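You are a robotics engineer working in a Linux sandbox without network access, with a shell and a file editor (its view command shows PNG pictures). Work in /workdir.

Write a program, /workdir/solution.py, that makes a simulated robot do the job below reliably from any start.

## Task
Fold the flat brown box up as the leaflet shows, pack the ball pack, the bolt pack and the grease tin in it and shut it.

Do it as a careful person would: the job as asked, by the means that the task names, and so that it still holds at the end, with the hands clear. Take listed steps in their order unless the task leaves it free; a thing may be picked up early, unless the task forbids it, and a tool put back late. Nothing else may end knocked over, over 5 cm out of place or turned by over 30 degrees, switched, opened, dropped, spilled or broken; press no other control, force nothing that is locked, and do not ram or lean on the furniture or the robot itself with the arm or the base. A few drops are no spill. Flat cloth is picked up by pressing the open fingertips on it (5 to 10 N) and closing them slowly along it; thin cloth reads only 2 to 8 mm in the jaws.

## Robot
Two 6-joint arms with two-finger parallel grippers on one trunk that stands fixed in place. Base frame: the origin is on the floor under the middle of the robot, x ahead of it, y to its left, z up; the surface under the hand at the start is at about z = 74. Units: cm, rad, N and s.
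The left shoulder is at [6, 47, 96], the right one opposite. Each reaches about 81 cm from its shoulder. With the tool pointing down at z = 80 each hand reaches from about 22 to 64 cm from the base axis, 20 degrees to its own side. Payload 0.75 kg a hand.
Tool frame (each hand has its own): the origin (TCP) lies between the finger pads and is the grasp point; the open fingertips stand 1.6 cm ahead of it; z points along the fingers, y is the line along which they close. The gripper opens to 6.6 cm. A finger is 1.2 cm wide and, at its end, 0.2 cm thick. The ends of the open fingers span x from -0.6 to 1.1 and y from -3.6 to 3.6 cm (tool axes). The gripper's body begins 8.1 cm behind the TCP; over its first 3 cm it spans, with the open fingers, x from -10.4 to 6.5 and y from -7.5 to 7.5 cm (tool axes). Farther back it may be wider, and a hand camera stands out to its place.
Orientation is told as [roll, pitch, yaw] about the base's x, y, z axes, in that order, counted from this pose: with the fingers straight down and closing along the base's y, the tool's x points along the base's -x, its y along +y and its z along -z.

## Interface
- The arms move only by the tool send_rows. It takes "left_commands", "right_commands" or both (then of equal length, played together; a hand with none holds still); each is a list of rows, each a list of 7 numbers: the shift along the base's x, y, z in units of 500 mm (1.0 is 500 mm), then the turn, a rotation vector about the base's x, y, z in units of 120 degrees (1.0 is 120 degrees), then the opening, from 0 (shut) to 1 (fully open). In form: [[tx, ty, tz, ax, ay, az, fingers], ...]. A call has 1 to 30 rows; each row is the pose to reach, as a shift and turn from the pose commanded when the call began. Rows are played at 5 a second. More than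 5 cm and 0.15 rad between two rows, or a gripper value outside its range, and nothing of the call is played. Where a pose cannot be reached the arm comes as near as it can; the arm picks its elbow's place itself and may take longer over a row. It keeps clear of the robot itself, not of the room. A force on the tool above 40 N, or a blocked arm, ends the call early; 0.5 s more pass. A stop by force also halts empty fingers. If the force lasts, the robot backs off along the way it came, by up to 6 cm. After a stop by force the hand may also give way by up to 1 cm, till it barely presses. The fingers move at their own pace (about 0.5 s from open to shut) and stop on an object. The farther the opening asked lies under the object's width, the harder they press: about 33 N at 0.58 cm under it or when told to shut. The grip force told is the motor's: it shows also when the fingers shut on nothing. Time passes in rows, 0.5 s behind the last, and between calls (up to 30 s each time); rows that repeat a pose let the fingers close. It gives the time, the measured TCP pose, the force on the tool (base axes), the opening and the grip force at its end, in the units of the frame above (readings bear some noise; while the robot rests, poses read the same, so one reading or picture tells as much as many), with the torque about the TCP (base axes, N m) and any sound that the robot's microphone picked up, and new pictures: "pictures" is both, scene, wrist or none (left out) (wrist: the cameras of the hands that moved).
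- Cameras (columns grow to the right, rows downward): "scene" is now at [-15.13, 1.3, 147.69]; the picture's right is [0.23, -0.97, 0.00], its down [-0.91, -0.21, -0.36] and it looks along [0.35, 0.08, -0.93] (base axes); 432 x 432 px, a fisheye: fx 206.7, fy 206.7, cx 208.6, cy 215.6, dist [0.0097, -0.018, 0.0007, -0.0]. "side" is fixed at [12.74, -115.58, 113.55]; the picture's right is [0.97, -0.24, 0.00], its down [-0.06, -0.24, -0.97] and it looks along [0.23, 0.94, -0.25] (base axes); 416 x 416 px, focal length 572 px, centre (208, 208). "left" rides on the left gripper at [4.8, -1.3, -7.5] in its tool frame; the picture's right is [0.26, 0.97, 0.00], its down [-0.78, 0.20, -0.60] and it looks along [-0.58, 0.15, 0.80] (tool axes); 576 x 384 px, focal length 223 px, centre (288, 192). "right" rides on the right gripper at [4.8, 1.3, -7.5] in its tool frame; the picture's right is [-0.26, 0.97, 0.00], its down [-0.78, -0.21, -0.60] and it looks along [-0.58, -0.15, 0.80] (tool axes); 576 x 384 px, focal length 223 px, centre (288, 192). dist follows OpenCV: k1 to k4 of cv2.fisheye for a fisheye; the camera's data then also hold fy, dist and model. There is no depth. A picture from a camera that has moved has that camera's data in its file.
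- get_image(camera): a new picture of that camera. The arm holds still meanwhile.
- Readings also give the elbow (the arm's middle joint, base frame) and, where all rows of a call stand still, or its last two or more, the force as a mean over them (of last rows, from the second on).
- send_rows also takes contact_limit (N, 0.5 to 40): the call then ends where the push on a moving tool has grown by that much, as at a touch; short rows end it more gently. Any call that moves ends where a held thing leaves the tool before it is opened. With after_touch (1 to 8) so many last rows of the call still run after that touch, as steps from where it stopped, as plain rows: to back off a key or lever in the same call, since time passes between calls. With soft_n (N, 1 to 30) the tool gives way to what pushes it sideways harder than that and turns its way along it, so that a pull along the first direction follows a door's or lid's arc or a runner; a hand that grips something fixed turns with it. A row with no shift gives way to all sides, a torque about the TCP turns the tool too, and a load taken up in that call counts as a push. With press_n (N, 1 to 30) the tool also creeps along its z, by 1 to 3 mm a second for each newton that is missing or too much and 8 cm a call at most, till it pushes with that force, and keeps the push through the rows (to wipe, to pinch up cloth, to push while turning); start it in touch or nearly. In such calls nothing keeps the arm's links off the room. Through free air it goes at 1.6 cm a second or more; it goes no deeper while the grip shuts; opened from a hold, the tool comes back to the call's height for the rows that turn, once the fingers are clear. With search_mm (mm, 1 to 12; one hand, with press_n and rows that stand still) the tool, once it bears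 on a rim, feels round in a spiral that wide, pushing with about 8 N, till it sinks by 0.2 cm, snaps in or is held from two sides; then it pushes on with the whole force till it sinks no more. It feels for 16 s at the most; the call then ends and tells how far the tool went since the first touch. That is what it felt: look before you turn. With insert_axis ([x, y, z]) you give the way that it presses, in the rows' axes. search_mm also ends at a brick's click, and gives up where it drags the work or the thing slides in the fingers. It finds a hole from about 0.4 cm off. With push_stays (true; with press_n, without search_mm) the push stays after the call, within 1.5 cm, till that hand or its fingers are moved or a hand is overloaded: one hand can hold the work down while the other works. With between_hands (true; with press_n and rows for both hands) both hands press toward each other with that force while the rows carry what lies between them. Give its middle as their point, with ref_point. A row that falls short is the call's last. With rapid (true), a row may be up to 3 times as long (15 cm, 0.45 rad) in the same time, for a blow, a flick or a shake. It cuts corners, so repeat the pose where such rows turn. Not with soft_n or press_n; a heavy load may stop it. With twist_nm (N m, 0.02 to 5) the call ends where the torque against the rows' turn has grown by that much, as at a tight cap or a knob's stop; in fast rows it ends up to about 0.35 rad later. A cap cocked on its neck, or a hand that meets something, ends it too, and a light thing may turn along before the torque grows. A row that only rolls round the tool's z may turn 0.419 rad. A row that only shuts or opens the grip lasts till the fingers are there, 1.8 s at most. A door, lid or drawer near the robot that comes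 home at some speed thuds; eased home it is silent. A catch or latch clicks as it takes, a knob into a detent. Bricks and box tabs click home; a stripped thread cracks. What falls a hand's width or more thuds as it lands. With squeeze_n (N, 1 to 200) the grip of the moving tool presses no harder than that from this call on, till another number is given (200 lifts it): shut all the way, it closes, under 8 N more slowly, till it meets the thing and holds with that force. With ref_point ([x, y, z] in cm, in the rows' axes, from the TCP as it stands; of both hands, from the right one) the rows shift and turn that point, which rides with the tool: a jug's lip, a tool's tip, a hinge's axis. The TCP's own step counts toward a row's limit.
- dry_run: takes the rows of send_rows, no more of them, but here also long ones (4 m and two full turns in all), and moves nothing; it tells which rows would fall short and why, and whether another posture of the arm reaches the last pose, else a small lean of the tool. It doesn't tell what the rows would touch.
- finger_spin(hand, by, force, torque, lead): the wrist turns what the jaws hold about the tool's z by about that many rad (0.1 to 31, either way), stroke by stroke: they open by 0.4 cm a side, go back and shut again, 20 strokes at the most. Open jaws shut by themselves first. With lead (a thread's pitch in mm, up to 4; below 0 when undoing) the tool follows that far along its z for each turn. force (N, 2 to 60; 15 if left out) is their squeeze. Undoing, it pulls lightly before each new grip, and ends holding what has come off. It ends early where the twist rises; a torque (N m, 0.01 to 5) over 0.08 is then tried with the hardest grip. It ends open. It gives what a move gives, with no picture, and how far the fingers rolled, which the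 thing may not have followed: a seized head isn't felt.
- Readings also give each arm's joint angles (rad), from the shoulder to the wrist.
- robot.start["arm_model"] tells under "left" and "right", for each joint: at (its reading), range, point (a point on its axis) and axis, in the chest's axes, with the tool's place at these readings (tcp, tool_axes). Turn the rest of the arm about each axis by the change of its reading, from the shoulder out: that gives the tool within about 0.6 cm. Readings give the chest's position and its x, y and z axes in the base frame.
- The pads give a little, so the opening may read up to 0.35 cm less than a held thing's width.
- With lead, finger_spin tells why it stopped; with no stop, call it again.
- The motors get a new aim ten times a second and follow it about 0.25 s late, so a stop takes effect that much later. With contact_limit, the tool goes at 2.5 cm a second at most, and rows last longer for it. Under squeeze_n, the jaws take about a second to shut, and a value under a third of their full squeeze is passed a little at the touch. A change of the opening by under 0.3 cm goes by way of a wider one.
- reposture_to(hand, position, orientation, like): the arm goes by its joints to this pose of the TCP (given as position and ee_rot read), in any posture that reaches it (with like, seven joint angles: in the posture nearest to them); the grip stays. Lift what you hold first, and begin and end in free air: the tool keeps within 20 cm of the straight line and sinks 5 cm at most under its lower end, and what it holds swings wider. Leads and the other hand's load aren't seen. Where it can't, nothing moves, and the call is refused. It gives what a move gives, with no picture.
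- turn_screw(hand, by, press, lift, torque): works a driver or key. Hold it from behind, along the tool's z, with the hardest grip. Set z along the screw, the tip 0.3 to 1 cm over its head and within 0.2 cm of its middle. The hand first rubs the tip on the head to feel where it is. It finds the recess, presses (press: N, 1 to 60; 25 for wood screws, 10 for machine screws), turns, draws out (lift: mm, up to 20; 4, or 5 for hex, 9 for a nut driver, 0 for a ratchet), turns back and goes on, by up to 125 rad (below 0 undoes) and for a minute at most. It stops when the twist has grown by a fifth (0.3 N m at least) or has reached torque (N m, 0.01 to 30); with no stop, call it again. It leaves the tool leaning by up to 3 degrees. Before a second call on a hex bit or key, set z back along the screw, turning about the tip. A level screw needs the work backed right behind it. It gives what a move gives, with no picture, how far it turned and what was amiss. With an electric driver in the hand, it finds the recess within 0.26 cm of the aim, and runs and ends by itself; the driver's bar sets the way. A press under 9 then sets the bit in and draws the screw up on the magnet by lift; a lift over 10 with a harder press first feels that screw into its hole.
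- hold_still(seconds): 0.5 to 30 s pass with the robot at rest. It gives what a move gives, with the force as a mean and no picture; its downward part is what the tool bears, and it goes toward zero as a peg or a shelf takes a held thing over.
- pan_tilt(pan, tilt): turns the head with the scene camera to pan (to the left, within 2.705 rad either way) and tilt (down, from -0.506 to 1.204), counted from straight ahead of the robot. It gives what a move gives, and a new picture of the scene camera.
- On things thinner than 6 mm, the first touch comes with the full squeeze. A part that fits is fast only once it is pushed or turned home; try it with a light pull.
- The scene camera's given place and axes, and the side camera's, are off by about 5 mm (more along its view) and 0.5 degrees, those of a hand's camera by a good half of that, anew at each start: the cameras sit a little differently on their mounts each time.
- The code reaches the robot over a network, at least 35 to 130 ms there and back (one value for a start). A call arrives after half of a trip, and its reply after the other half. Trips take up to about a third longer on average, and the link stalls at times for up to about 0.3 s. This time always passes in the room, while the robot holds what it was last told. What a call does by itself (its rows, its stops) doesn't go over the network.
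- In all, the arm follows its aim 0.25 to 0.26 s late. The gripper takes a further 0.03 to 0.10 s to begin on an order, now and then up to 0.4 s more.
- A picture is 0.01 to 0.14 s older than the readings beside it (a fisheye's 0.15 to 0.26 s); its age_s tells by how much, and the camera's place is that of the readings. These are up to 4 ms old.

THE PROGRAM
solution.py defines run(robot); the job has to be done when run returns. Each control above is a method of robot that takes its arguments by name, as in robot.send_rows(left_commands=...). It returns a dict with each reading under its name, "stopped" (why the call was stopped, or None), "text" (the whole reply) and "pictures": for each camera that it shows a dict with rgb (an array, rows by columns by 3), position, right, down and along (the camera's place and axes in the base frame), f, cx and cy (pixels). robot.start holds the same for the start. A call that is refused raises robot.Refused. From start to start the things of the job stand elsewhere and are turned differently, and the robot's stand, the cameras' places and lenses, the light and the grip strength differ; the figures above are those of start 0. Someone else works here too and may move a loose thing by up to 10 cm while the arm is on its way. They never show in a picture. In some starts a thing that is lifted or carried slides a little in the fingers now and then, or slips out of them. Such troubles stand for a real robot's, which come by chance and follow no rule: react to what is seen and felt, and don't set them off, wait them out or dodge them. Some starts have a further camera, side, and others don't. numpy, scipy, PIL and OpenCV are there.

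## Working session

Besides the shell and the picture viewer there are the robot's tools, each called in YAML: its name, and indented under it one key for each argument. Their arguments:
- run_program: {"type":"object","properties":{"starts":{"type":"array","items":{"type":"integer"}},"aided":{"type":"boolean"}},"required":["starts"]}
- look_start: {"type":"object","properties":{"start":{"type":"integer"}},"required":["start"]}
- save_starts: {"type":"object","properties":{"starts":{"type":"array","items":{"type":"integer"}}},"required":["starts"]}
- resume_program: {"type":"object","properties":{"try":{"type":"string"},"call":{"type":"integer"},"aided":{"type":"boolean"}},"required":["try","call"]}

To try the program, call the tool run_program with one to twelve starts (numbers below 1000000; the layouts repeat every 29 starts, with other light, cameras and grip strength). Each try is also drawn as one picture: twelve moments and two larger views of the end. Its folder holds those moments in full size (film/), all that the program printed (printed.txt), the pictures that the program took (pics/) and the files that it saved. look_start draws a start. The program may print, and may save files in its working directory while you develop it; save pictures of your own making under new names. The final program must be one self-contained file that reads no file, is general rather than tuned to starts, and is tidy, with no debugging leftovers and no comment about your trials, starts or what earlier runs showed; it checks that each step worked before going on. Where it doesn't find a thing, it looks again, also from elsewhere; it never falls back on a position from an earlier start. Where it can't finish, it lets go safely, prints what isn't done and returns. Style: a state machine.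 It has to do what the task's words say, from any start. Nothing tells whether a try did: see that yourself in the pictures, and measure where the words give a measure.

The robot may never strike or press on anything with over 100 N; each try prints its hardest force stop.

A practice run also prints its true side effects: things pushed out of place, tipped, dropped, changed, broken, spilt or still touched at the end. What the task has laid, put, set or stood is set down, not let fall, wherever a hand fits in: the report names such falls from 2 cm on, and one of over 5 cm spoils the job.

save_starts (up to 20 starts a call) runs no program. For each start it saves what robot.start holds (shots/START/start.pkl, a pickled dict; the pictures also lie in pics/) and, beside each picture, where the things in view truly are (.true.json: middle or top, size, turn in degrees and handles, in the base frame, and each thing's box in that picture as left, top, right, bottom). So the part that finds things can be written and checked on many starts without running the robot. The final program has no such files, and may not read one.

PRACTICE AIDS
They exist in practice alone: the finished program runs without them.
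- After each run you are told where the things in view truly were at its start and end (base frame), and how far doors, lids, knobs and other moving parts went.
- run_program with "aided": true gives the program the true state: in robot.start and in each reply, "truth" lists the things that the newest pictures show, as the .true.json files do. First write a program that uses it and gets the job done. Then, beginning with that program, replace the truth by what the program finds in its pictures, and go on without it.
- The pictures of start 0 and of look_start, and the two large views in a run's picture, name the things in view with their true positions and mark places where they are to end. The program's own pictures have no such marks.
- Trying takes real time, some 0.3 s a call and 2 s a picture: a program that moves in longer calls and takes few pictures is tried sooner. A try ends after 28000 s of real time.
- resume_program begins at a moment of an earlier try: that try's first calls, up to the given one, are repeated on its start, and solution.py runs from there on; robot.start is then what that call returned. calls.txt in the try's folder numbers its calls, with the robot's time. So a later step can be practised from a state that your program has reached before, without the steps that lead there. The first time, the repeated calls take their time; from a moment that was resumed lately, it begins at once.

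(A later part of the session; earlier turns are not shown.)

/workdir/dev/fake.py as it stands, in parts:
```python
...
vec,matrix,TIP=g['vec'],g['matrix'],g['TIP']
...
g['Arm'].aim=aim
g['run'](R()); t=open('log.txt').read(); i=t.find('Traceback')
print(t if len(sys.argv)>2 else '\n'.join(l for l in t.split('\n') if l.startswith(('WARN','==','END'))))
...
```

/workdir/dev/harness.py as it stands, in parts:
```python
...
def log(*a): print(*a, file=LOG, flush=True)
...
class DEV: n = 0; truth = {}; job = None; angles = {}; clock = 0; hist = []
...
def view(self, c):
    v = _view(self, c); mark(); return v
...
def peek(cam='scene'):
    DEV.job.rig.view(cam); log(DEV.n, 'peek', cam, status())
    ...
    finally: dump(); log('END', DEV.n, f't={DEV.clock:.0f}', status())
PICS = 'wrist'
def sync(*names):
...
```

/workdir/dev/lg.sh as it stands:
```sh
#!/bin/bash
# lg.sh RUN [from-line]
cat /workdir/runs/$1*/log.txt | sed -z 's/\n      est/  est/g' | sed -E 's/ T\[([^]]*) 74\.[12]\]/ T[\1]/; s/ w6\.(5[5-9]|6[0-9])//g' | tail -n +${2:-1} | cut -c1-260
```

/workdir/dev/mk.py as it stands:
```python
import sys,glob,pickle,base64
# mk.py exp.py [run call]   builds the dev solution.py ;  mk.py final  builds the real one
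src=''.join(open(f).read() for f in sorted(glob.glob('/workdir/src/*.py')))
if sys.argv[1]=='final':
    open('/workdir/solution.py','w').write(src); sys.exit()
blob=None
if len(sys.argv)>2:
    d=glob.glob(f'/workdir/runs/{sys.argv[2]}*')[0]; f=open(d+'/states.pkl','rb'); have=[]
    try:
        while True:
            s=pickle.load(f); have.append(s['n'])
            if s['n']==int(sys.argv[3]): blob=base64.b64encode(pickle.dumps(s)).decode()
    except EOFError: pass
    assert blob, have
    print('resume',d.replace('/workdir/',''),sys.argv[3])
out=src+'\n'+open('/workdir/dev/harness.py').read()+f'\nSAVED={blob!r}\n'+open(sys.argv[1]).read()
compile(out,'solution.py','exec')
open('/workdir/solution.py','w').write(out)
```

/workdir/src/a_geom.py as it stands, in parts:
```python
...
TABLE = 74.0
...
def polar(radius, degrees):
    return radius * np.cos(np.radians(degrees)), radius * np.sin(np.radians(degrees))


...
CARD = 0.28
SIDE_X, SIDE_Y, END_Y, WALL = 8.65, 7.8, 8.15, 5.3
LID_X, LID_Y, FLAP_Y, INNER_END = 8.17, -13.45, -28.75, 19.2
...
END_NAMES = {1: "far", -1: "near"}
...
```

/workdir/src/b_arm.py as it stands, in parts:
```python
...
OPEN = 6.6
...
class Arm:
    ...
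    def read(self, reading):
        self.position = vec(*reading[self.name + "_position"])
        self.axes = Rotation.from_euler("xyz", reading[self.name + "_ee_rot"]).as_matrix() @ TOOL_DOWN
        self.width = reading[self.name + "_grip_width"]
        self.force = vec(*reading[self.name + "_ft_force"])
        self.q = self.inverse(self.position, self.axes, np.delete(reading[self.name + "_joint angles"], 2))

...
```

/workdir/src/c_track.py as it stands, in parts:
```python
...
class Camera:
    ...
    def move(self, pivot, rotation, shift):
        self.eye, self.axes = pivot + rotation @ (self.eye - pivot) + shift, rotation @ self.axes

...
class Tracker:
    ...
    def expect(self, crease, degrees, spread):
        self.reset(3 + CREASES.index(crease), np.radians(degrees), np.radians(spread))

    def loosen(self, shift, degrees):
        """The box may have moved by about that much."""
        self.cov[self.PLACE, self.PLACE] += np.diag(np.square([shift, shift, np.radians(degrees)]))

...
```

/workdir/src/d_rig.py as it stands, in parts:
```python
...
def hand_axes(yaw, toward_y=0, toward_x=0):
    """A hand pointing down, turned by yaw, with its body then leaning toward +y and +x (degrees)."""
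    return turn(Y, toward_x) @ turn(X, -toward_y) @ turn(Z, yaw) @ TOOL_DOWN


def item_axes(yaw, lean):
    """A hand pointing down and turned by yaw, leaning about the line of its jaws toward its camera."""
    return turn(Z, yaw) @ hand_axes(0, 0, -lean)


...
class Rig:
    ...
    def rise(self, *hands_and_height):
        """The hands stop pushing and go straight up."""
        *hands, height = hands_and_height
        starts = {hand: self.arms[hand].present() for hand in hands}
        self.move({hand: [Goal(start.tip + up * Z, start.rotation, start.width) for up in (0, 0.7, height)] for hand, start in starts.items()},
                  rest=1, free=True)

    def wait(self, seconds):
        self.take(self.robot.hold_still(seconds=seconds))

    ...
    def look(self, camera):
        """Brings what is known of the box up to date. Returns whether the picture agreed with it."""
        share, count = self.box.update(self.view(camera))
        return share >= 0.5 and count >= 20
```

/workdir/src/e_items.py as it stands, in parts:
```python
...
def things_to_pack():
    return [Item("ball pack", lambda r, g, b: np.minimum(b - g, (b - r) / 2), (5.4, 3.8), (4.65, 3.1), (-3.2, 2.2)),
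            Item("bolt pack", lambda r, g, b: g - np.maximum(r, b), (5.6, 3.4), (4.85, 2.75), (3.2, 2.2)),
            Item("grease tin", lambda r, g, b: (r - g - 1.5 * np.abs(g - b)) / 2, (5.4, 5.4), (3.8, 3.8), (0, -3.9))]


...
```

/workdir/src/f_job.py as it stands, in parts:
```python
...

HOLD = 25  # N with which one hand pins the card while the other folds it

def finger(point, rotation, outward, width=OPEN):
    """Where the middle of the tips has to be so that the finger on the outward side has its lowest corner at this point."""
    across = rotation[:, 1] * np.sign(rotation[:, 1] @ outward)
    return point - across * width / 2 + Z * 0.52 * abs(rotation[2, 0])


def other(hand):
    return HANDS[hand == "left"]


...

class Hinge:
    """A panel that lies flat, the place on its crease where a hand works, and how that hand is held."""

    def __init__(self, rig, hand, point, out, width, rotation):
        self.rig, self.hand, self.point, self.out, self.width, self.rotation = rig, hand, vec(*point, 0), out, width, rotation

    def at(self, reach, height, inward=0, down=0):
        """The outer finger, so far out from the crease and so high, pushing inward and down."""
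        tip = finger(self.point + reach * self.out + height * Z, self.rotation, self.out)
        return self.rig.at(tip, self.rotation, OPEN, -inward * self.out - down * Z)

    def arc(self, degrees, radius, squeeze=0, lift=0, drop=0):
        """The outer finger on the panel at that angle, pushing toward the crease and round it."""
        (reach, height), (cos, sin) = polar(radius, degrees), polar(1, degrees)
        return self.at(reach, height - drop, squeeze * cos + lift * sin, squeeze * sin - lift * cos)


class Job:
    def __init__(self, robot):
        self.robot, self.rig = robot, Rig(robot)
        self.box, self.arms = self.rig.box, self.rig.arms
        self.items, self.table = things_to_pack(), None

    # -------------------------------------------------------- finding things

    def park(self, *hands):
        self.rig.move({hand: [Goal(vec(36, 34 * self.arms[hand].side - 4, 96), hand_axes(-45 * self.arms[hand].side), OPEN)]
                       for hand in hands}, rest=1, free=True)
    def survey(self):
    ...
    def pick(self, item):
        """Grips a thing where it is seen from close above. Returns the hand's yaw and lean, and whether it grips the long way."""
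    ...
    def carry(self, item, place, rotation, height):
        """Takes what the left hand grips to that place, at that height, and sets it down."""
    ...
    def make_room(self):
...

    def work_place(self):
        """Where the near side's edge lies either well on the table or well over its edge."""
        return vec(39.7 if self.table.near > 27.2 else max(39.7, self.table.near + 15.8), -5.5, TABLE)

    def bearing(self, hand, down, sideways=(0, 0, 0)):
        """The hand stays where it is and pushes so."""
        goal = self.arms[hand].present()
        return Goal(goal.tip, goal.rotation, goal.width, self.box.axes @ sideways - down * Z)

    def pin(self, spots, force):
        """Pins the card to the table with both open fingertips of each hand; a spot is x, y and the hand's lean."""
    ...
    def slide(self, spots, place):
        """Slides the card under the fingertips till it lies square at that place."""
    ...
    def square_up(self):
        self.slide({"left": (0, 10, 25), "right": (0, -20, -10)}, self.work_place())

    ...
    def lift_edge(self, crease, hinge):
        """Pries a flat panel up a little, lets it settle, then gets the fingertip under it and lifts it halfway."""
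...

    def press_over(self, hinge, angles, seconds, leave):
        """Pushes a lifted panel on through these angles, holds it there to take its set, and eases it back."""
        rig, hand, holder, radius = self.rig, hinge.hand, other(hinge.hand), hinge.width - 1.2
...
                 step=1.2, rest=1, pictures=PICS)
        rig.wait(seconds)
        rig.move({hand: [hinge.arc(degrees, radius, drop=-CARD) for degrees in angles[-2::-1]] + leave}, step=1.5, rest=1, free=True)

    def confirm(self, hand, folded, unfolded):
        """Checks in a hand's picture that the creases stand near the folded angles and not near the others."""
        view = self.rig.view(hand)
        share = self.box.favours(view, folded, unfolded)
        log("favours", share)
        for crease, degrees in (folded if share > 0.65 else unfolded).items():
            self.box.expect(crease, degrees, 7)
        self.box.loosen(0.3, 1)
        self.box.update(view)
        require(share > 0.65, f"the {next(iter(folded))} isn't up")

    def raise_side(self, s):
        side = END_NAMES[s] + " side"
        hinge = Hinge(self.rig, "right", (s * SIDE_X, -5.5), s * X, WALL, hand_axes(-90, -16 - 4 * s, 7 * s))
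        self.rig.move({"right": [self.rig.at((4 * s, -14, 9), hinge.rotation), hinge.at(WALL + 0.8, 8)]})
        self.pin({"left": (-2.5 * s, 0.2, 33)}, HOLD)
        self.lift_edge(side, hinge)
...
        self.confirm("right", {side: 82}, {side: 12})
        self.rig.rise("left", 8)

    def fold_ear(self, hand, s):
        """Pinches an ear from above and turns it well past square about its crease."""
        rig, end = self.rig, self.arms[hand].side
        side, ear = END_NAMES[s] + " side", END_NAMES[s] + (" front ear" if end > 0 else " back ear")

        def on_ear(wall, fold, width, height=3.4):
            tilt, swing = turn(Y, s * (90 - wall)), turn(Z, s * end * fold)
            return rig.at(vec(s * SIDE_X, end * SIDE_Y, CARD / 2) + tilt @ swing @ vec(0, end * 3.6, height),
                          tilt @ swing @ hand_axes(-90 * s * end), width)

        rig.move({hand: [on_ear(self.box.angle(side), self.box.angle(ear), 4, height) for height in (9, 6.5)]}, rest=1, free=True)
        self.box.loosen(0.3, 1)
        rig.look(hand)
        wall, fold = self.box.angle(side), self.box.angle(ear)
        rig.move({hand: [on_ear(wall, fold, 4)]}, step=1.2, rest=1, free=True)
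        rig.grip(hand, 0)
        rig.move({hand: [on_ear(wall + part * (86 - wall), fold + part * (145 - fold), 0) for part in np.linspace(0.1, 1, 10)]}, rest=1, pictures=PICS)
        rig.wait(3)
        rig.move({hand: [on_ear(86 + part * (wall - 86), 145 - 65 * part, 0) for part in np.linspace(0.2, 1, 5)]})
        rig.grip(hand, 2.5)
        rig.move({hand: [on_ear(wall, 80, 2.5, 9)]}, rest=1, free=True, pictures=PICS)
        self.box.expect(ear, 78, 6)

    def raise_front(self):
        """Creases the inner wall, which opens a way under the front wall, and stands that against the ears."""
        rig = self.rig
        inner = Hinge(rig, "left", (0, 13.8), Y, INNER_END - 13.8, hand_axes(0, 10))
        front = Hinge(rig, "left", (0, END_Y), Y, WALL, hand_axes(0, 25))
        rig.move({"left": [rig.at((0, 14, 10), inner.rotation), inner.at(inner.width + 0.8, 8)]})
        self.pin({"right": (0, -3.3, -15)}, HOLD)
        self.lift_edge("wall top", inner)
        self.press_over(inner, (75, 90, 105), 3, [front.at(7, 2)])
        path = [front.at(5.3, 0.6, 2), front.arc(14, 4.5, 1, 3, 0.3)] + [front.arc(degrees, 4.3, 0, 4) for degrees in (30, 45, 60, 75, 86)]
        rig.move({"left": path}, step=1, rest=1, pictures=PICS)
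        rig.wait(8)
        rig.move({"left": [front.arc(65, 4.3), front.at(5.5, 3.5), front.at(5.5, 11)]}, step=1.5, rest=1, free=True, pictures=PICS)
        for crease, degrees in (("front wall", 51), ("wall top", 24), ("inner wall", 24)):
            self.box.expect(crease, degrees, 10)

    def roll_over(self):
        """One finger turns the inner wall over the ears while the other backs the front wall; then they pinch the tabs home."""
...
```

```bash
cd /workdir && cat > dev/lt.sh <<'E'
#!/bin/bash
# lt.sh RUN [from-line] [drop-regex]: log with true angles only
/workdir/dev/lg.sh $1 ${2:-1} | sed -E 's/est\[[^]]*\] [-0-9.]* //; s/=-?[0-9]+\//=/g' | sed -E "s/ (${3:-XXX})=[-0-9]*//g" | cut -c1-230
E
chmod +x dev/lt.sh; dev/lt.sh 026 8 "FBE|NBE" | sed -E 's/\|r \[[^]]*\] d\[[^]]*\] e[0-9.]* //'
```

```text
136 t=269 F[-1 -0 24]
137 t=271 |l [-0.04 16.63 1.84] d[-0.04 0.08 0.07] e0.3 F[-4 3 2]
138 see left 0.87/39 T[38.4 0.0] 1 FS=82 NS=81 FFE=80 NFE=79
139 t=273 |l [-0.13 15.80 0.62] d[-0.13 -0.15 0.04] e0.7 F[-6 23 8] F[-2 -13 23]
140 t=278 |l [-0.15 13.86 4.13] d[-0.15 -1.16 0.53] e2.1 F[-0 9 1]
held 0.8636363636363636 T[38.4 0.0] 1 FS=82 NS=81 FFE=80 NFE=79 FW=4 WT=14 IW=35
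142 t=279 |l [-0.03 16.48 4.13] d[-0.03 -0.27 0.06] e0.5 F[2 -4 -3] F[-5 -5 25] w6.54
143 t=280 |l [0.03 16.54 1.78] d[0.03 -0.01 0.00] e0.3 F[-2 2 2]
144 see left 0.75/33 T[38.4 0.0] 1 FS=82 NS=81 FFE=80 NFE=79 WT=2 IW=14
145 t=283 |l [-0.49 15.34 0.64] d[-0.49 -0.61 0.07] e0.6 F[-3 11 7] F[-1 -8 25] w6.54
146 t=287 |l [-0.19 13.44 3.70] d[-0.19 -1.58 0.71] e2.1 F[0 5 -2]
held 0.8636363636363636 T[38.4 0.0] 1 FS=82 NS=81 FFE=80 NFE=79 FW=7 WT=13 IW=32
148 t=289 |l [-0.20 12.91 4.59] d[-0.20 -0.51 0.13] e0.9 F[-1 3 -4] F[-1 -2 28] w6.54
149 t=290 |l [0.10 9.65 4.86] d[0.10 0.19 -0.05] e0.9 F[-3 10 2] F[-0 -1 28] w6.54  T[38.4 0.0] 1 FS=82 NS=81 FFE=80 NFE=79 FW=14 WT=13 IW=66
151 t=296 |l [0.13 12.14 3.49] d[0.13 -0.02 0.09] e0.4 F[4 -3 -3]
152 t=299 |l [0.38 5.36 5.96] d[0.38 -0.10 0.27] e0.7 F[-3 7 2]  T[38.6 -0.2] 1 FS=79 NS=78 FFE=89 NFE=89 FW=86 WT=15 IW=36
154 t=311 |l [-0.13 10.69 12.37] d[-0.13 0.03 -0.02] e0.3 F[1 -1 -3]  T[38.6 -0.2] 1 FS=79 NS=78 FFE=82 NFE=82 FW=50 WT=15 IW=36
== roll
155 t=314 |l [0.01 14.68 6.06] d[0.01 -0.07 0.04] e0.4 F[-2 2 3] w5.00  T[38.6 -0.2] 1 FS=79 NS=78 FFE=82 NFE=82 FW=50 WT=15 IW=36
156 t=317 |l [0.08 7.52 5.82] d[0.08 0.20 -0.19] e0.6 F[-3 3 5] w4.96  T[38.6 -0.2] 1 FS=78 NS=78 FFE=86 NFE=86 FW=78 WT=22 IW=50
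157 t=318 |l [0.11 6.87 5.09] d[0.11 -0.02 0.17] e0.4 F[-0 1 1] w4.64  T[38.6 -0.2] 1 FS=78 NS=78 FFE=88 NFE=90 FW=83 WT=27 IW=63
158 t=320 |l [0.13 6.33 4.87] d[0.13 -0.52 0.81] e0.8 F[-3 3 9] w4.26  T[38.6 -0.2] 1 FS=79 NS=79 FFE=96 NFE=99 FW=90 WT=21 IW=72
159 t=322 F[5 4 -2]  T[38.6 -0.2] 1 FS=80 NS=80 FFE=96 NFE=99 FW=89 WT=23 IW=72
160 t=323 |l [0.26 6.10 4.93] d[0.26 -0.90 1.71] e2.0 F[-5 4 17] w3.73  T[38.7 -0.4] 1 FS=80 NS=81 FFE=98 NFE=101 FW=92 WT=16 IW=82
161 t=325 |l [0.36 6.18 5.02] d[0.36 -1.22 2.48] e2.4 F[-8 9 23] w3.20  T[38.8 -0.4] 1 FS=81 NS=82 FFE=95 NFE=98 FW=91 WT=10 IW=94
162 t=328 |l [0.51 6.75 4.07] d[0.51 -1.05 2.07] e2.4 F[-3 4 20] w1.97  T[38.8 -0.5] 0 FS=85 NS=85 FFE=90 NFE=90 FW=89 WT=29 IW=115
163   ! left hand out of reach, approached as far as the arm can: row 1 (row 1: the arm can't take that pose from this posture; short by 0.0 cm and 0.052 rad)
163 t=330 |l [0.49 6.85 4.08] d[0.49 -0.95 2.08] e2.1 F[-0 -1 1] w2.62
164   ! stopped in row 5 (left hand): the held thing left the tool; the commanded pose is now the measured one
164 STOP stopped in row 5 (left hand): the held thing left the tool; the commanded pose is now the measured one
164 t=332 |l [-0.12 7.62 9.97] d[0.00 0.00 0.00] e0.0 F[-2 3 -0] w2.44  T[38.2 -1.1] 0 FS=82 NS=81 FFE=82 NFE=82 FW=52 WT=15 IW=63
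Traceback (most recent call last):
  File "solution.py", line 1194, in run
    try: experiment(j)
         ~~~~~~~~~~^^^
  File "solution.py", line 1209, in experiment
    log('== front'); j.raise_front(); log('== roll'); j.roll_over(); peek('scene')
                                                      ~~~~~~~~~~~^^
  File "solution.py", line 1086, in roll_over
    rig.move({"left": [rig.at((0, 7.8, 10), hand_axes(0), 2.5)]}, rest=1, free=True, pictures=PICS)
    ~~~~~~~~^^^^^^^^^^^^^^^^^^^^^^^^^^^^^^^^^^^^^^^^^^^^^^^^^^^^^^^^^^^^^^^^^^^^^^^^^^^^^^^^^^^^^^^
  File "solution.py", line 1155, in move
    try: return _move(self, paths, *a, **k)
                ~~~~~^^^^^^^^^^^^^^^^^^^^^^
  File "solution.py", line 661, in move
    raise Trouble(reply["stopped"])
<run_path>.Trouble: stopped in row 5 (left hand): the held thing left the tool; the commanded pose is now the measured one

END 164 t=332 T[38.2 -1.1] 0 FS=82 NS=81 FFE=82 NFE=82 FW=52 WT=15 IW=63
```

```bash
cd /workdir && cat > dev/e14.py <<'E'
def experiment(j):
    g=j.rig; s=-1
    hinge = Hinge(g, "right", (s * SIDE_X, -5.5), s * X, WALL, hand_axes(-90, -16 - 4 * s, 7 * s))
    j.box.loosen(0.6,2); g.look('left')
    j.lift_edge('near side',hinge)
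    r=4.1
    g.move({'right':[hinge.arc(d,r,0,d/22,-CARD) for d in (90,105,120,134)],'left':[j.bearing('left',HOLD)]},step=1.2,rest=1,pictures=PICS)
    for d,f in ((140,7),(146,8),(152,10),(156,14),(156,20)):
        g.move({'right':[hinge.arc(d,r,0,f,-CARD)]},step=1.2,rest=1,pictures=PICS)
    g.wait(8)
    g.move({'right':[hinge.arc(d,r,drop=-CARD) for d in (134,120,105,90)]+[hinge.at(2,4),hinge.at(4,9)]},step=1.5,rest=1,pictures=PICS)
E
python3 dev/mk.py dev/e14.py 023_start10 67
```

```text
resume runs/023_start10 67
```

resume_program:
  try: "runs/023_start10"
  call: 67
  aided: true

```text
start 10: the program ran to its end; ended at 164 s after 21 calls; force stops 0; side effects: kit box is still touched; picture: runs/027_start10/film.png
truly, at the start (base frame, cm): flat brown box middle [37.2, -9.1, 74.1], turned -178.0 degrees; ball pack middle [41.8, 13.8, 75.0], turned -167.0 degrees; flat brown box inside top [37.2, -9.2, 74.3], turned -178.0 degrees; bolt pack middle [51.6, 19.8, 75.0], turned 133.0 degrees; grease tin middle [34.9, 24.9, 75.0], turned 126.0 degrees; flat brown box right side middle [25.9, -9.4, 74.1], turned to -0.0 degrees (shut 90.0, open 0.0); flat brown box right front ear middle [25.7, 1.4, 74.1], turned to -0.0 degrees (shut 90.0, open 0.0); flat brown box front wall middle [36.9, 1.7, 74.1], turned to -0.0 degrees (shut 90.0, open 0.0); flat brown box wall top middle [36.9, 4.7, 74.1], turned to -0.0 degrees (shut 90.0, open 0.0); flat brown box inner wall middle [36.8, 7.7, 74.1], turned to -0.0 degrees (shut 90.0, open 0.0); flat brown box right back ear middle [26.2, -20.1, 74.1], turned to 0.0 degrees (shut 90.0, open 0.0); flat brown box back wall middle [37.5, -19.9, 74.1], turned to -0.0 degrees (shut 90.0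, open 0.0); flat brown box left side middle [48.6, -8.8, 74.1], turned to -0.0 degrees (shut 90.0, open 0.0); flat brown box left front ear middle [48.2, 2.0, 74.1], turned to -0.0 degrees (shut 90.0, open 0.0); masking tape middle [72.0, 24.0, 75.2], turned -90.0 degrees; flat brown box left back ear middle [48.8, -19.5, 74.1], turned to 0.0 degrees (shut 90.0, open 0.0)
truly, at the end (base frame, cm): flat brown box middle [41.0, -6.4, 74.1], turned -180.0 degrees; ball pack middle [48.0, 29.5, 75.0], turned 89.0 degrees; flat brown box inside top [41.0, -6.6, 74.3], turned -180.0 degrees; grease tin middle [42.2, 27.2, 75.0], turned 127.0 degrees; flat brown box left side middle [50.1, -6.4, 76.8], turned to 80.9 degrees (shut 90.0, open 0.0); flat brown box right back ear middle [30.8, -16.5, 76.9], turned to -39.8 degrees (shut 90.0, open 0.0); flat brown box front wall middle [41.0, 4.4, 74.1], turned to 0.0 degrees (shut 90.0, open 0.0); flat brown box right side middle [32.6, -6.4, 76.8], turned to 94.4 degrees (shut 90.0, open 0.0); flat brown box left front ear middle [50.1, 4.4, 76.8], turned to -1.0 degrees (shut 90.0, open 0.0); flat brown box back wall middle [41.1, -17.2, 74.2], turned to 0.1 degrees (shut 90.0, open 0.0); flat brown box wall top middle [41.0, 7.4, 74.2], turned to 0.1 degrees (shut 90.0, open 0.0); flat brown box left back ear middle [50.2, -17.1, 76.8], turned to -1.0 degrees (shut 90.0, open 0.0); flat brown box right front ear middle [30.7, 3.6, 76.9], turned to -39.8 degrees (shut 90.0, open 0.0); flat brown box inner wall middle [41.0, 10.4, 74.2], turned to 0.0 degrees (shut 90.0, open 0.0); flat brown box right lid wing middle [30.9, -27.9, 74.2], turned to 0.1 degrees (shut 90.0, open 0.0); flat brown box lid middle [41.1, -27.5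, 74.2], turned to -0.1 degrees (shut 90.0, open 0.0)
truly, parts that move: flat brown box right side turns from 90 (shut) to 0 (open) degrees: -0 at the start, -0 to 158.8 on the way, 94.4 at the end; flat brown box right front ear turns from 90 (shut) to 0 (open) degrees: -0 at the start, -71.6 to 0.1 on the way, -39.8 at the end; flat brown box front wall turns from 90 (shut) to 0 (open) degrees: -0 at the start, -0 to -0 on the way, 0 at the end; flat brown box wall top turns from 90 (shut) to 0 (open) degrees: -0 at the start, -0 to 0.2 on the way, 0.1 at the end; flat brown box inner wall turns from 90 (shut) to 0 (open) degrees: -0 at the start, -0 to -0 on the way, 0 at the end; flat brown box right back ear turns from 90 (shut) to 0 (open) degrees: 0 at the start, -71.5 to 0.1 on the way, -39.8 at the end; flat brown box back wall turns from 90 (shut) to 0 (open) degrees: -0 at the start, -0 to 0.2 on the way, 0.1 at the end; flat brown box left side turns from 90 (shut) to 0 (open) degrees: -0 at the start, -0 to 81 on the way, 80.9 at the end
```

```bash
cd /workdir && dev/lt.sh 027 1 "FS"
```

```text
68 see left 0.75/86 T[40.8 -6.3] -1
69 t=127 |r [-11.40 -5.65 1.71] d[-0.12 -0.15 0.00] e0.5 F[-3 -4 3]
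70 see right 0.78/63 T[40.8 -6.3] -1
71 t=130 |r [-10.52 -5.51 0.48] d[0.16 -0.01 -0.03] e0.8 F[-17 -7 9] |l [2.62 0.82 0.55] d[0.14 0.19 -0.03] e1.6 F[-0 12 30] w6.47
72 t=134 |r [-9.61 -5.65 3.20] d[0.16 -0.15 -0.27] e1.1 F[-16 -3 -0]
held 0.8333333333333334 T[41.0 -6.4] 0 NS=31
74 t=136 |r [-11.39 -5.51 3.99] d[0.08 -0.01 -0.02] e0.4 F[4 4 -2] |l [2.85 0.79 0.55] d[0.36 0.16 -0.03] e1.6 F[-2 2 29]
75 t=137 |r [-11.32 -5.55 1.61] d[-0.04 -0.05 -0.10] e0.3 F[-3 -3 2]
76 see right 0.79/62 T[41.0 -6.4] 0 NS=10
77 t=140 |r [-10.35 -5.68 0.47] d[0.32 -0.18 -0.04] e0.4 F[-12 -6 6] |l [2.67 0.82 0.56] d[0.32 0.16 -0.02] e1.6 F[3 3 29] w6.49
78 t=144 |r [-9.40 -5.61 2.84] d[0.36 -0.11 -0.03] e0.8 F[-12 -3 -2]
held 0.8333333333333334 T[41.0 -6.4] 0 NS=37
80 t=145 |r [-7.96 -5.61 4.20] d[0.22 -0.11 -0.11] e0.6 F[-5 -2 -4] |l [2.73 0.83 0.55] d[0.39 0.17 -0.03] e1.6 F[-1 2 28]
81 t=147 |r [-2.29 -5.46 3.79] d[0.24 0.04 0.05] e0.5 F[-6 -1 3] |l [2.73 0.82 0.56] d[0.38 0.16 -0.02] e1.7 F[-1 -0 26]  T[41.0 -6.4] 0 NS=134
82 t=148 |r [-2.14 -5.45 3.59] d[0.09 0.05 0.17] e0.5 F[-8 -1 7]  T[41.0 -6.4] 0 NS=137 NFE=-4 NBE=-4
83 t=149 |r [-1.86 -5.46 3.35] d[0.12 0.04 0.26] e0.6 F[-8 -2 10]  T[41.0 -6.4] 0 NS=142 NFE=-14 NBE=-14
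84 t=150 |r [-1.64 -5.45 3.07] d[0.12 0.05 0.36] e0.4 F[-9 -4 14]  T[41.0 -6.4] 0 NS=146 NFE=-25 NBE=-25
85 t=151 |r [-1.48 -5.44 2.77] d[0.15 0.06 0.31] e0.5 F[-8 -3 16]  T[41.0 -6.4] 0 NS=151 NFE=-40 NBE=-40
86 t=152 |r [-1.23 -5.46 2.33] d[0.39 0.04 -0.13] e0.7 F[-4 4 10]  T[41.0 -6.4] 0 NS=158 NFE=-66 NBE=-66
88 t=164 |r [-9.32 -5.47 9.47] d[0.05 0.03 -0.04] e0.6 F[5 4 -1]  T[41.0 -6.4] 0 NS=94 NFE=-40 NBE=-40
END 88 t=164 T[41.0 -6.4] 0 NS=94 NFE=-40 NBE=-40
```

```bash
cd /workdir
python3 - <<'E'
s=open('src/f_job.py').read()
a=s.index('class Hinge:'); b=s.index('class Job:')
s=s[:a]+'''class Hinge:
    """A panel, the place on its crease where a hand works, and how that hand is held."""

    def __init__(self, rig, hand, point, out, width, rotation, jaws=OPEN):
        self.rig, self.hand, self.point, self.out, self.width = rig, hand, vec(*point, 0), out, width
        self.rotation, self.jaws = rotation, jaws

    def held(self, rotation, jaws=OPEN):
        return Hinge(self.rig, self.hand, self.point[:2], self.out, self.width, rotation, jaws)

    def at(self, reach, height, inward=0, down=0):
        """The outer finger, so far out from the crease and so high, pushing inward and down."""
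        tip = finger(self.point + reach * self.out + height * Z, self.rotation, self.out, self.jaws)
        return self.rig.at(tip, self.rotation, self.jaws, -inward * self.out - down * Z)

    def arc(self, degrees, radius, squeeze=0, lift=0, drop=0):
        """The outer finger on the panel at that angle, pushing toward the crease and round it."""
        (reach, height), (cos, sin) = polar(radius, degrees), polar(1, degrees)
        return self.at(reach, height - drop, squeeze * cos + lift * sin, squeeze * sin - lift * cos)

    def angle(self):
        """How far round the crease the outer finger has come."""
        offset = self.rig.tip(self.hand) - finger(self.point + CARD / 2 * Z, self.rotation, self.out, self.jaws)
        return np.degrees(np.arctan2(offset[2], offset @ self.out))


'''+s[b:]
a=s.index('    def press_over(self'); b=s.index('    def confirm(self')
s=s[:a]+'''    def press_over(self, hinge, peak, seconds, leave):
        """Pushes a lifted panel on to the peak angle, holds it there to take its set, and eases it back."""
        rig, hand, holder, radius = self.rig, hinge.hand, other(hinge.hand), hinge.width - 1.2
        angles, force = np.linspace(75, peak, 6), peak / 22
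        rig.move({hand: [hinge.arc(degrees, radius, 0, degrees / 22, -CARD) for degrees in angles], holder: [self.bearing(holder, HOLD)]},
                 step=1.2, rest=1, pictures=PICS)
        while hinge.angle() < peak - 1.2 and force < 22:
            force += np.clip(0.7 * (peak - hinge.angle()), 1.2, 5)
            rig.move({hand: [hinge.arc(peak, radius, 0, force, -CARD)]}, rest=1, pictures=PICS)
        log("angle", hinge.angle())
        rig.wait(seconds)
        rig.move({hand: [hinge.arc(degrees, radius, drop=-CARD) for degrees in angles[-2::-1]] + leave}, step=1.5, rest=1, free=True)

'''+s[b:]
s=s.replace('''        self.press_over(hinge, (90, 105, 120, 134), 10, [hinge.at(2, 4), hinge.at(4, 9)])
        self.confirm("right", {side: 82}, {side: 12})
''','''        self.press_over(hinge, 150, 10, [hinge.at(2, 4), hinge.at(4, 9)])
        ears = [END_NAMES[s] + " front ear", END_NAMES[s] + " back ear"]
        self.confirm("right", {side: 89, **dict.fromkeys(ears, -20)}, {side: 12, **dict.fromkeys(ears, 0)})
''').replace('self.press_over(inner, (75, 90, 105), 3,','self.press_over(inner, 105, 3,')
s=s.replace('''(86 - wall), fold''','''(87 - wall), fold''').replace('''on_ear(86 + part * (wall - 86), 145 - 65 * part, 0)''','''on_ear(87 + part * (wall - 87), 145 - 60 * part, 0)''').replace('rig.wait(3)\n        rig.move({hand: [on_ear','rig.wait(7)\n        rig.move({hand: [on_ear').replace('on_ear(wall, 80, 2.5, 9)','on_ear(wall, 85, 2.5, 9)').replace('expect(ear, 78, 6)','expect(ear, 84, 5)')
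a=s.index('    def work_place(self'); b=s.index('    def bearing(self')
s=s[:a]+'''    def work_place(self, reach=SIDE_X + WALL, y=-5.5):
        """Where the card's near edge, so far from the box's middle, lies either well on the table or well over its edge."""
        return vec(reach + (25.75 if self.table.near > 27.2 else max(25.75, self.table.near + 2.1)), y, TABLE)

'''+s[b:]
s+='''
    def slide_tray(self, place):
        self.slide({"left": (0, 2, 15), "right": (0, -20, -10)}, place)

    def fold_wing(self, s):
        wing = END_NAMES[s] + " wing"
        hinge = Hinge(self.rig, "right", (s * LID_X, -25), s * X, TUCK, hand_axes(-90, -16 - 4 * s, 7 * s))
        pressing = hinge.held(hand_axes(-90, -36, 7 * s))
        self.rig.move({"right": [self.rig.at((4 * s, -33, 9), hinge.rotation), hinge.at(TUCK + 0.8, 8)]})
        self.pin({"left": (-1.3 * s, -18.7, 25)}, HOLD)
        self.lift_edge(wing, hinge)
        self.press_over(pressing, 151, 10, [pressing.at(2, 3), hinge.at(5, 9)])
        self.confirm("right", {wing: 90}, {wing: 12})
        self.rig.rise("left", 8)

    def fold_flap(self):
        hinge = Hinge(self.rig, "right", (3.5, FLAP_Y), -Y, TUCK, hand_axes(0, -17))
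        pressing = hinge.held(hand_axes(0, -35), 3)
        self.rig.move({"right": [hinge.at(TUCK + 5, 9)]})
        self.pin({"left": (-0.8, -21, 36)}, HOLD)
        self.lift_edge("flap", hinge)
        self.press_over(pressing, 165, 10, [pressing.at(2, 3), hinge.at(8, 9)])
        self.confirm("right", {"flap": 98}, {"flap": 12})
        self.rig.rise("left", 10)

    def raise_lid(self):
        """Lifts the lid by the flap's crease till the back wall stands against its ears."""
        rig, length = self.rig, -FLAP_Y - END_Y + CARD / 2
        hinge = Hinge(rig, "right", (0, -END_Y), -Y, length, hand_axes(0, -20))
        behind = hinge.held(hand_axes(0, -35))
        holding = [rig.at((0, 2, CARD + height), hand_axes(0, 12), 0, -down * Z) for height, down in ((10, 0), (1.5, 0), (0, 0), (0, 15))]
        rig.move({"left": holding[:2], "right": [hinge.at(length + 1, 9), hinge.at(length + 0.8, 1.2)]}, rest=1, free=True)
        self.box.loosen(0.3, 1)
        rig.look("right")
        rig.move({"left": holding[2:], "right": [hinge.at(length + 0.6, 0.1)]}, step=0.8)
        rig.move({"right": [hinge.at(length, 0.1, 5)] + [hinge.arc(degrees, length, 4.5, 1.5) for degrees in range(2, 36, 4)]}, step=1, pictures=PICS)
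        rig.move({"right": [behind.arc(degrees, radius, 0, 1.5) for degrees, radius in ((42, 19.6), (50, 18.6), (60, 18.6))]}, step=1.5, pictures=PICS)
        rig.move({"right": [behind.arc(degrees, 18.6, 0, 1.5) for degrees in (70, 80, 90, 98)]}, step=1.5, rest=1, pictures=PICS)
        rig.wait(6)
        rig.move({"right": [behind.arc(degrees, 18.6) for degrees in (90, 80, 70, 60, 50)] + [behind.at(17, 16), behind.at(22, 18)]}, step=2, rest=1, free=True, pictures=PICS)
        for crease, degrees in (("back wall", 52), ("lid", 5)):
            self.box.expect(crease, degrees, 5)
        rig.rise("left", 10)

    def pack(self, item):
        yaw, lean, lengthwise = self.pick(item)
        self.carry(item, self.box.origin + self.box.axes @ item.berth, self.box.axes @ item_axes(-90, lean), 6.8)

    def shut(self):
        rig, box = self.rig, self.box

        def on_lid(back, lid, along, lean, away=0):
            point = box.point("lid", vec(0, LID_Y - along, -CARD / 2 - away), {"back wall": back, "lid": lid})
            return rig.at(point, hand_axes(0, lean), 0)

        brace = [rig.at((0, END_Y + gap, height), hand_axes(0, 35), 0) for gap, height in ((3, 10), (2, 2.5), (0.4, 2))]
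        rig.move({"left": brace, "right": [on_lid(50, 5, 11, -50, 5)]}, rest=1, free=True, pictures=PICS)
        rig.move({"right": [on_lid(back, lid, 11, -50) for back, lid in ((55, 5), (70, 8), (80, 12), (90, 15))]}, step=1.5, rest=1, pictures='both')
        rig.move({"right": [on_lid(90, lid, 10, -45) for lid in (25, 35)]}, step=1.5, rest=1, pictures='both')
        for lid, along, lean in ((45, 10, -40), (55, 10, -35), (65, 10.3, -30), (73, 10.6, -28), (80, 11, -25), (90, 11.5, -25)):
            rig.move({"right": [on_lid(90, lid, along, lean)]}, step=1, rest=1, pictures='both')
            rig.view("left")
        rig.move({"right": [self.bearing("right", 8)]}, rest=1, pictures='both')
        rig.wait(10)
        rig.rise("right", "left", 8)
'''
s=s.replace('HOLD = 25 ','TUCK = 4.28  # depth of the wings and the flap\nHOLD = 25 ')
open('src/f_job.py','w').write(s)
s=open('src/e_items.py').read()
s=s.replace('(-3.2, 2.2)','(-3.0, 2.7)').replace('(3.2, 2.2)','(3.1, 2.7)').replace('(0, -3.9)','(0, -3.5)')
open('src/e_items.py','w').write(s)
E
cat > dev/e12.py <<'E'
def experiment(j):
    g=j.rig
    j.survey(); log('table',j.table.near,j.table.left); log('== room'); j.make_room(); log('== square'); j.square_up()
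    for s in (1,-1):
        log('== side',s); j.raise_side(s)
    log('== ears')
    j.pin({'left':(0,16,25)},12)
    for s in (-1,1): j.fold_ear('right',s)
    g.rise('left',8); g.move({'right':[g.at((0,-20,10),hand_axes(-90,-10))]})
    j.slide({"left": (0, 10, 25), "right": (0, -20, -10)},vec(37.5,1,TABLE))
    j.pin({'right':(0,-16,-10)},12)
    for s in (1,-1): j.fold_ear('left',s)
    g.look('left'); g.rise('right',9)
    log('== front'); j.raise_front(); log('== roll'); j.roll_over(); peek('scene')
    if DEV.angles['inner wall']<70 and not FAKE or DEV.angles['front wall']<80 and not FAKE: return
    log('== tray'); j.box.loosen(0.6,2); g.look('left'); j.slide_tray(j.work_place(LID_X+TUCK,11))
    for s in (1,-1): log('== wing',s); j.fold_wing(s)
    log('== flap'); j.fold_flap()
    log('== tray'); j.slide_tray(vec(37.5,5,TABLE))
    log('== lid'); j.raise_lid()
    log('== pack')
    for i in j.items[::-1]: j.pack(i)
    log('== shut'); j.shut(); peek('scene')
E
sed -i "s/^PICS = 'wrist'/PICS = 'wrist'; FAKE = False/" dev/harness.py
sed -i "s/^g\['run'\](R())/g['FAKE']=True; g['Hinge'].angle=lambda s:180\ng['run'](R())/" dev/fake.py
python3 dev/mk.py dev/e12.py && python3 dev/fake.py 2 | cut -c1-150
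```

```text
== room
== square
== side 1
WARN 62 gap=1.7
WARN 64 gap=1.8
== side -1
WARN 70 left box far side=1.3
WARN 71 left box far side=1.3
WARN 73 left box far side=1.3 right q5=23
WARN 74 left box far side=1.3
WARN 76 left box far side=1.3
WARN 77 left box far side=1.3
WARN 79 left box far side=1.3 right q5=23
WARN 80 left box far side=1.3
WARN 82 left box far side=1.3
WARN 83 left box far side=1.3 gap=1.3
WARN 85 gap=1.6 left box far side=1.3
WARN 87 left box far side=1.3
== ears
WARN 135 left joints=[ 59.  23. 107.  -1.  50. 169.]
WARN 137 left joints=[ 59.  27. 107.  -1.  45. 169.]
WARN 138 left joints=[ 59.  27. 107.  -1.  45. 169.]
== front
WARN 166 gap=2.4
== roll
WARN 174 left box inner wall=1.0
WARN 175 left box inner wall=0.8
WARN 176 left box inner wall=0.8
WARN 177 left box inner wall=0.8
END 179 t=365 est[37.5 1.0] 0.0 FS=90 NS=90 FFE=90 NFE=90 FBE=84 NBE=84 FW=90 WT=90 IW=90
Traceback (most recent call last):
  File "solution.py", line 1275, in run
    try: experiment(j)
         ~~~~~~~~~~^^^
  File "solution.py", line 1301, in experiment
    if DEV.angles['inner wall']<70 and not FAKE or DEV.angles['front wall']<80 and not FAKE: return
       ~~~~~~~~~~^^^^^^^^^^^^^^
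KeyError: 'inner wall'

END 179 t=365 est[37.5 1.0] 0.0 FS=90 NS=90 FFE=90 NFE=90 FBE=84 NBE=84 FW=90 WT=90 IW=90
```

```bash
cd /workdir; ls; ls src dev runs; wc -l src/*.py
```

```text
dev
pics
runs
sheet.py
shots
solution.py
src
start0
tools.py
v
dev:
base.py
box.py
clear.py
e1.py
e10.py
e11.py
e12.py
e13.py
e14.py
e2.py
e3.py
e4.py
e5.py
e6.py
e7.py
e8.py
e9.py
fake.py
flatfit.py
harness.py
hid.py
items_sheet.py
kin.py
lagfit.py
lg.sh
lt.sh
mk.py
ov.py
t1.py
t2.py

runs:
002_start0
003_start10
004_start0
005_start10
006_start10
007_start10
008_start10
009_start10
010_start10
011_start10
012_start10
013_start2
014_start2
015_start2
016_start10
016_start13
016_start2
017_start2
018_start2
019_start2
020_start2
021_start10
021_start2
022_start2
023_start10
023_start13
023_start2
023_start5
024_start10
025_start13
026_start13
027_start10

src:
a_geom.py
b_arm.py
c_track.py
d_rig.py
e_items.py
f_job.py
  142 src/a_geom.py
  141 src/b_arm.py
  312 src/c_track.py
   94 src/d_rig.py
   81 src/e_items.py
  399 src/f_job.py
 1169 total
```

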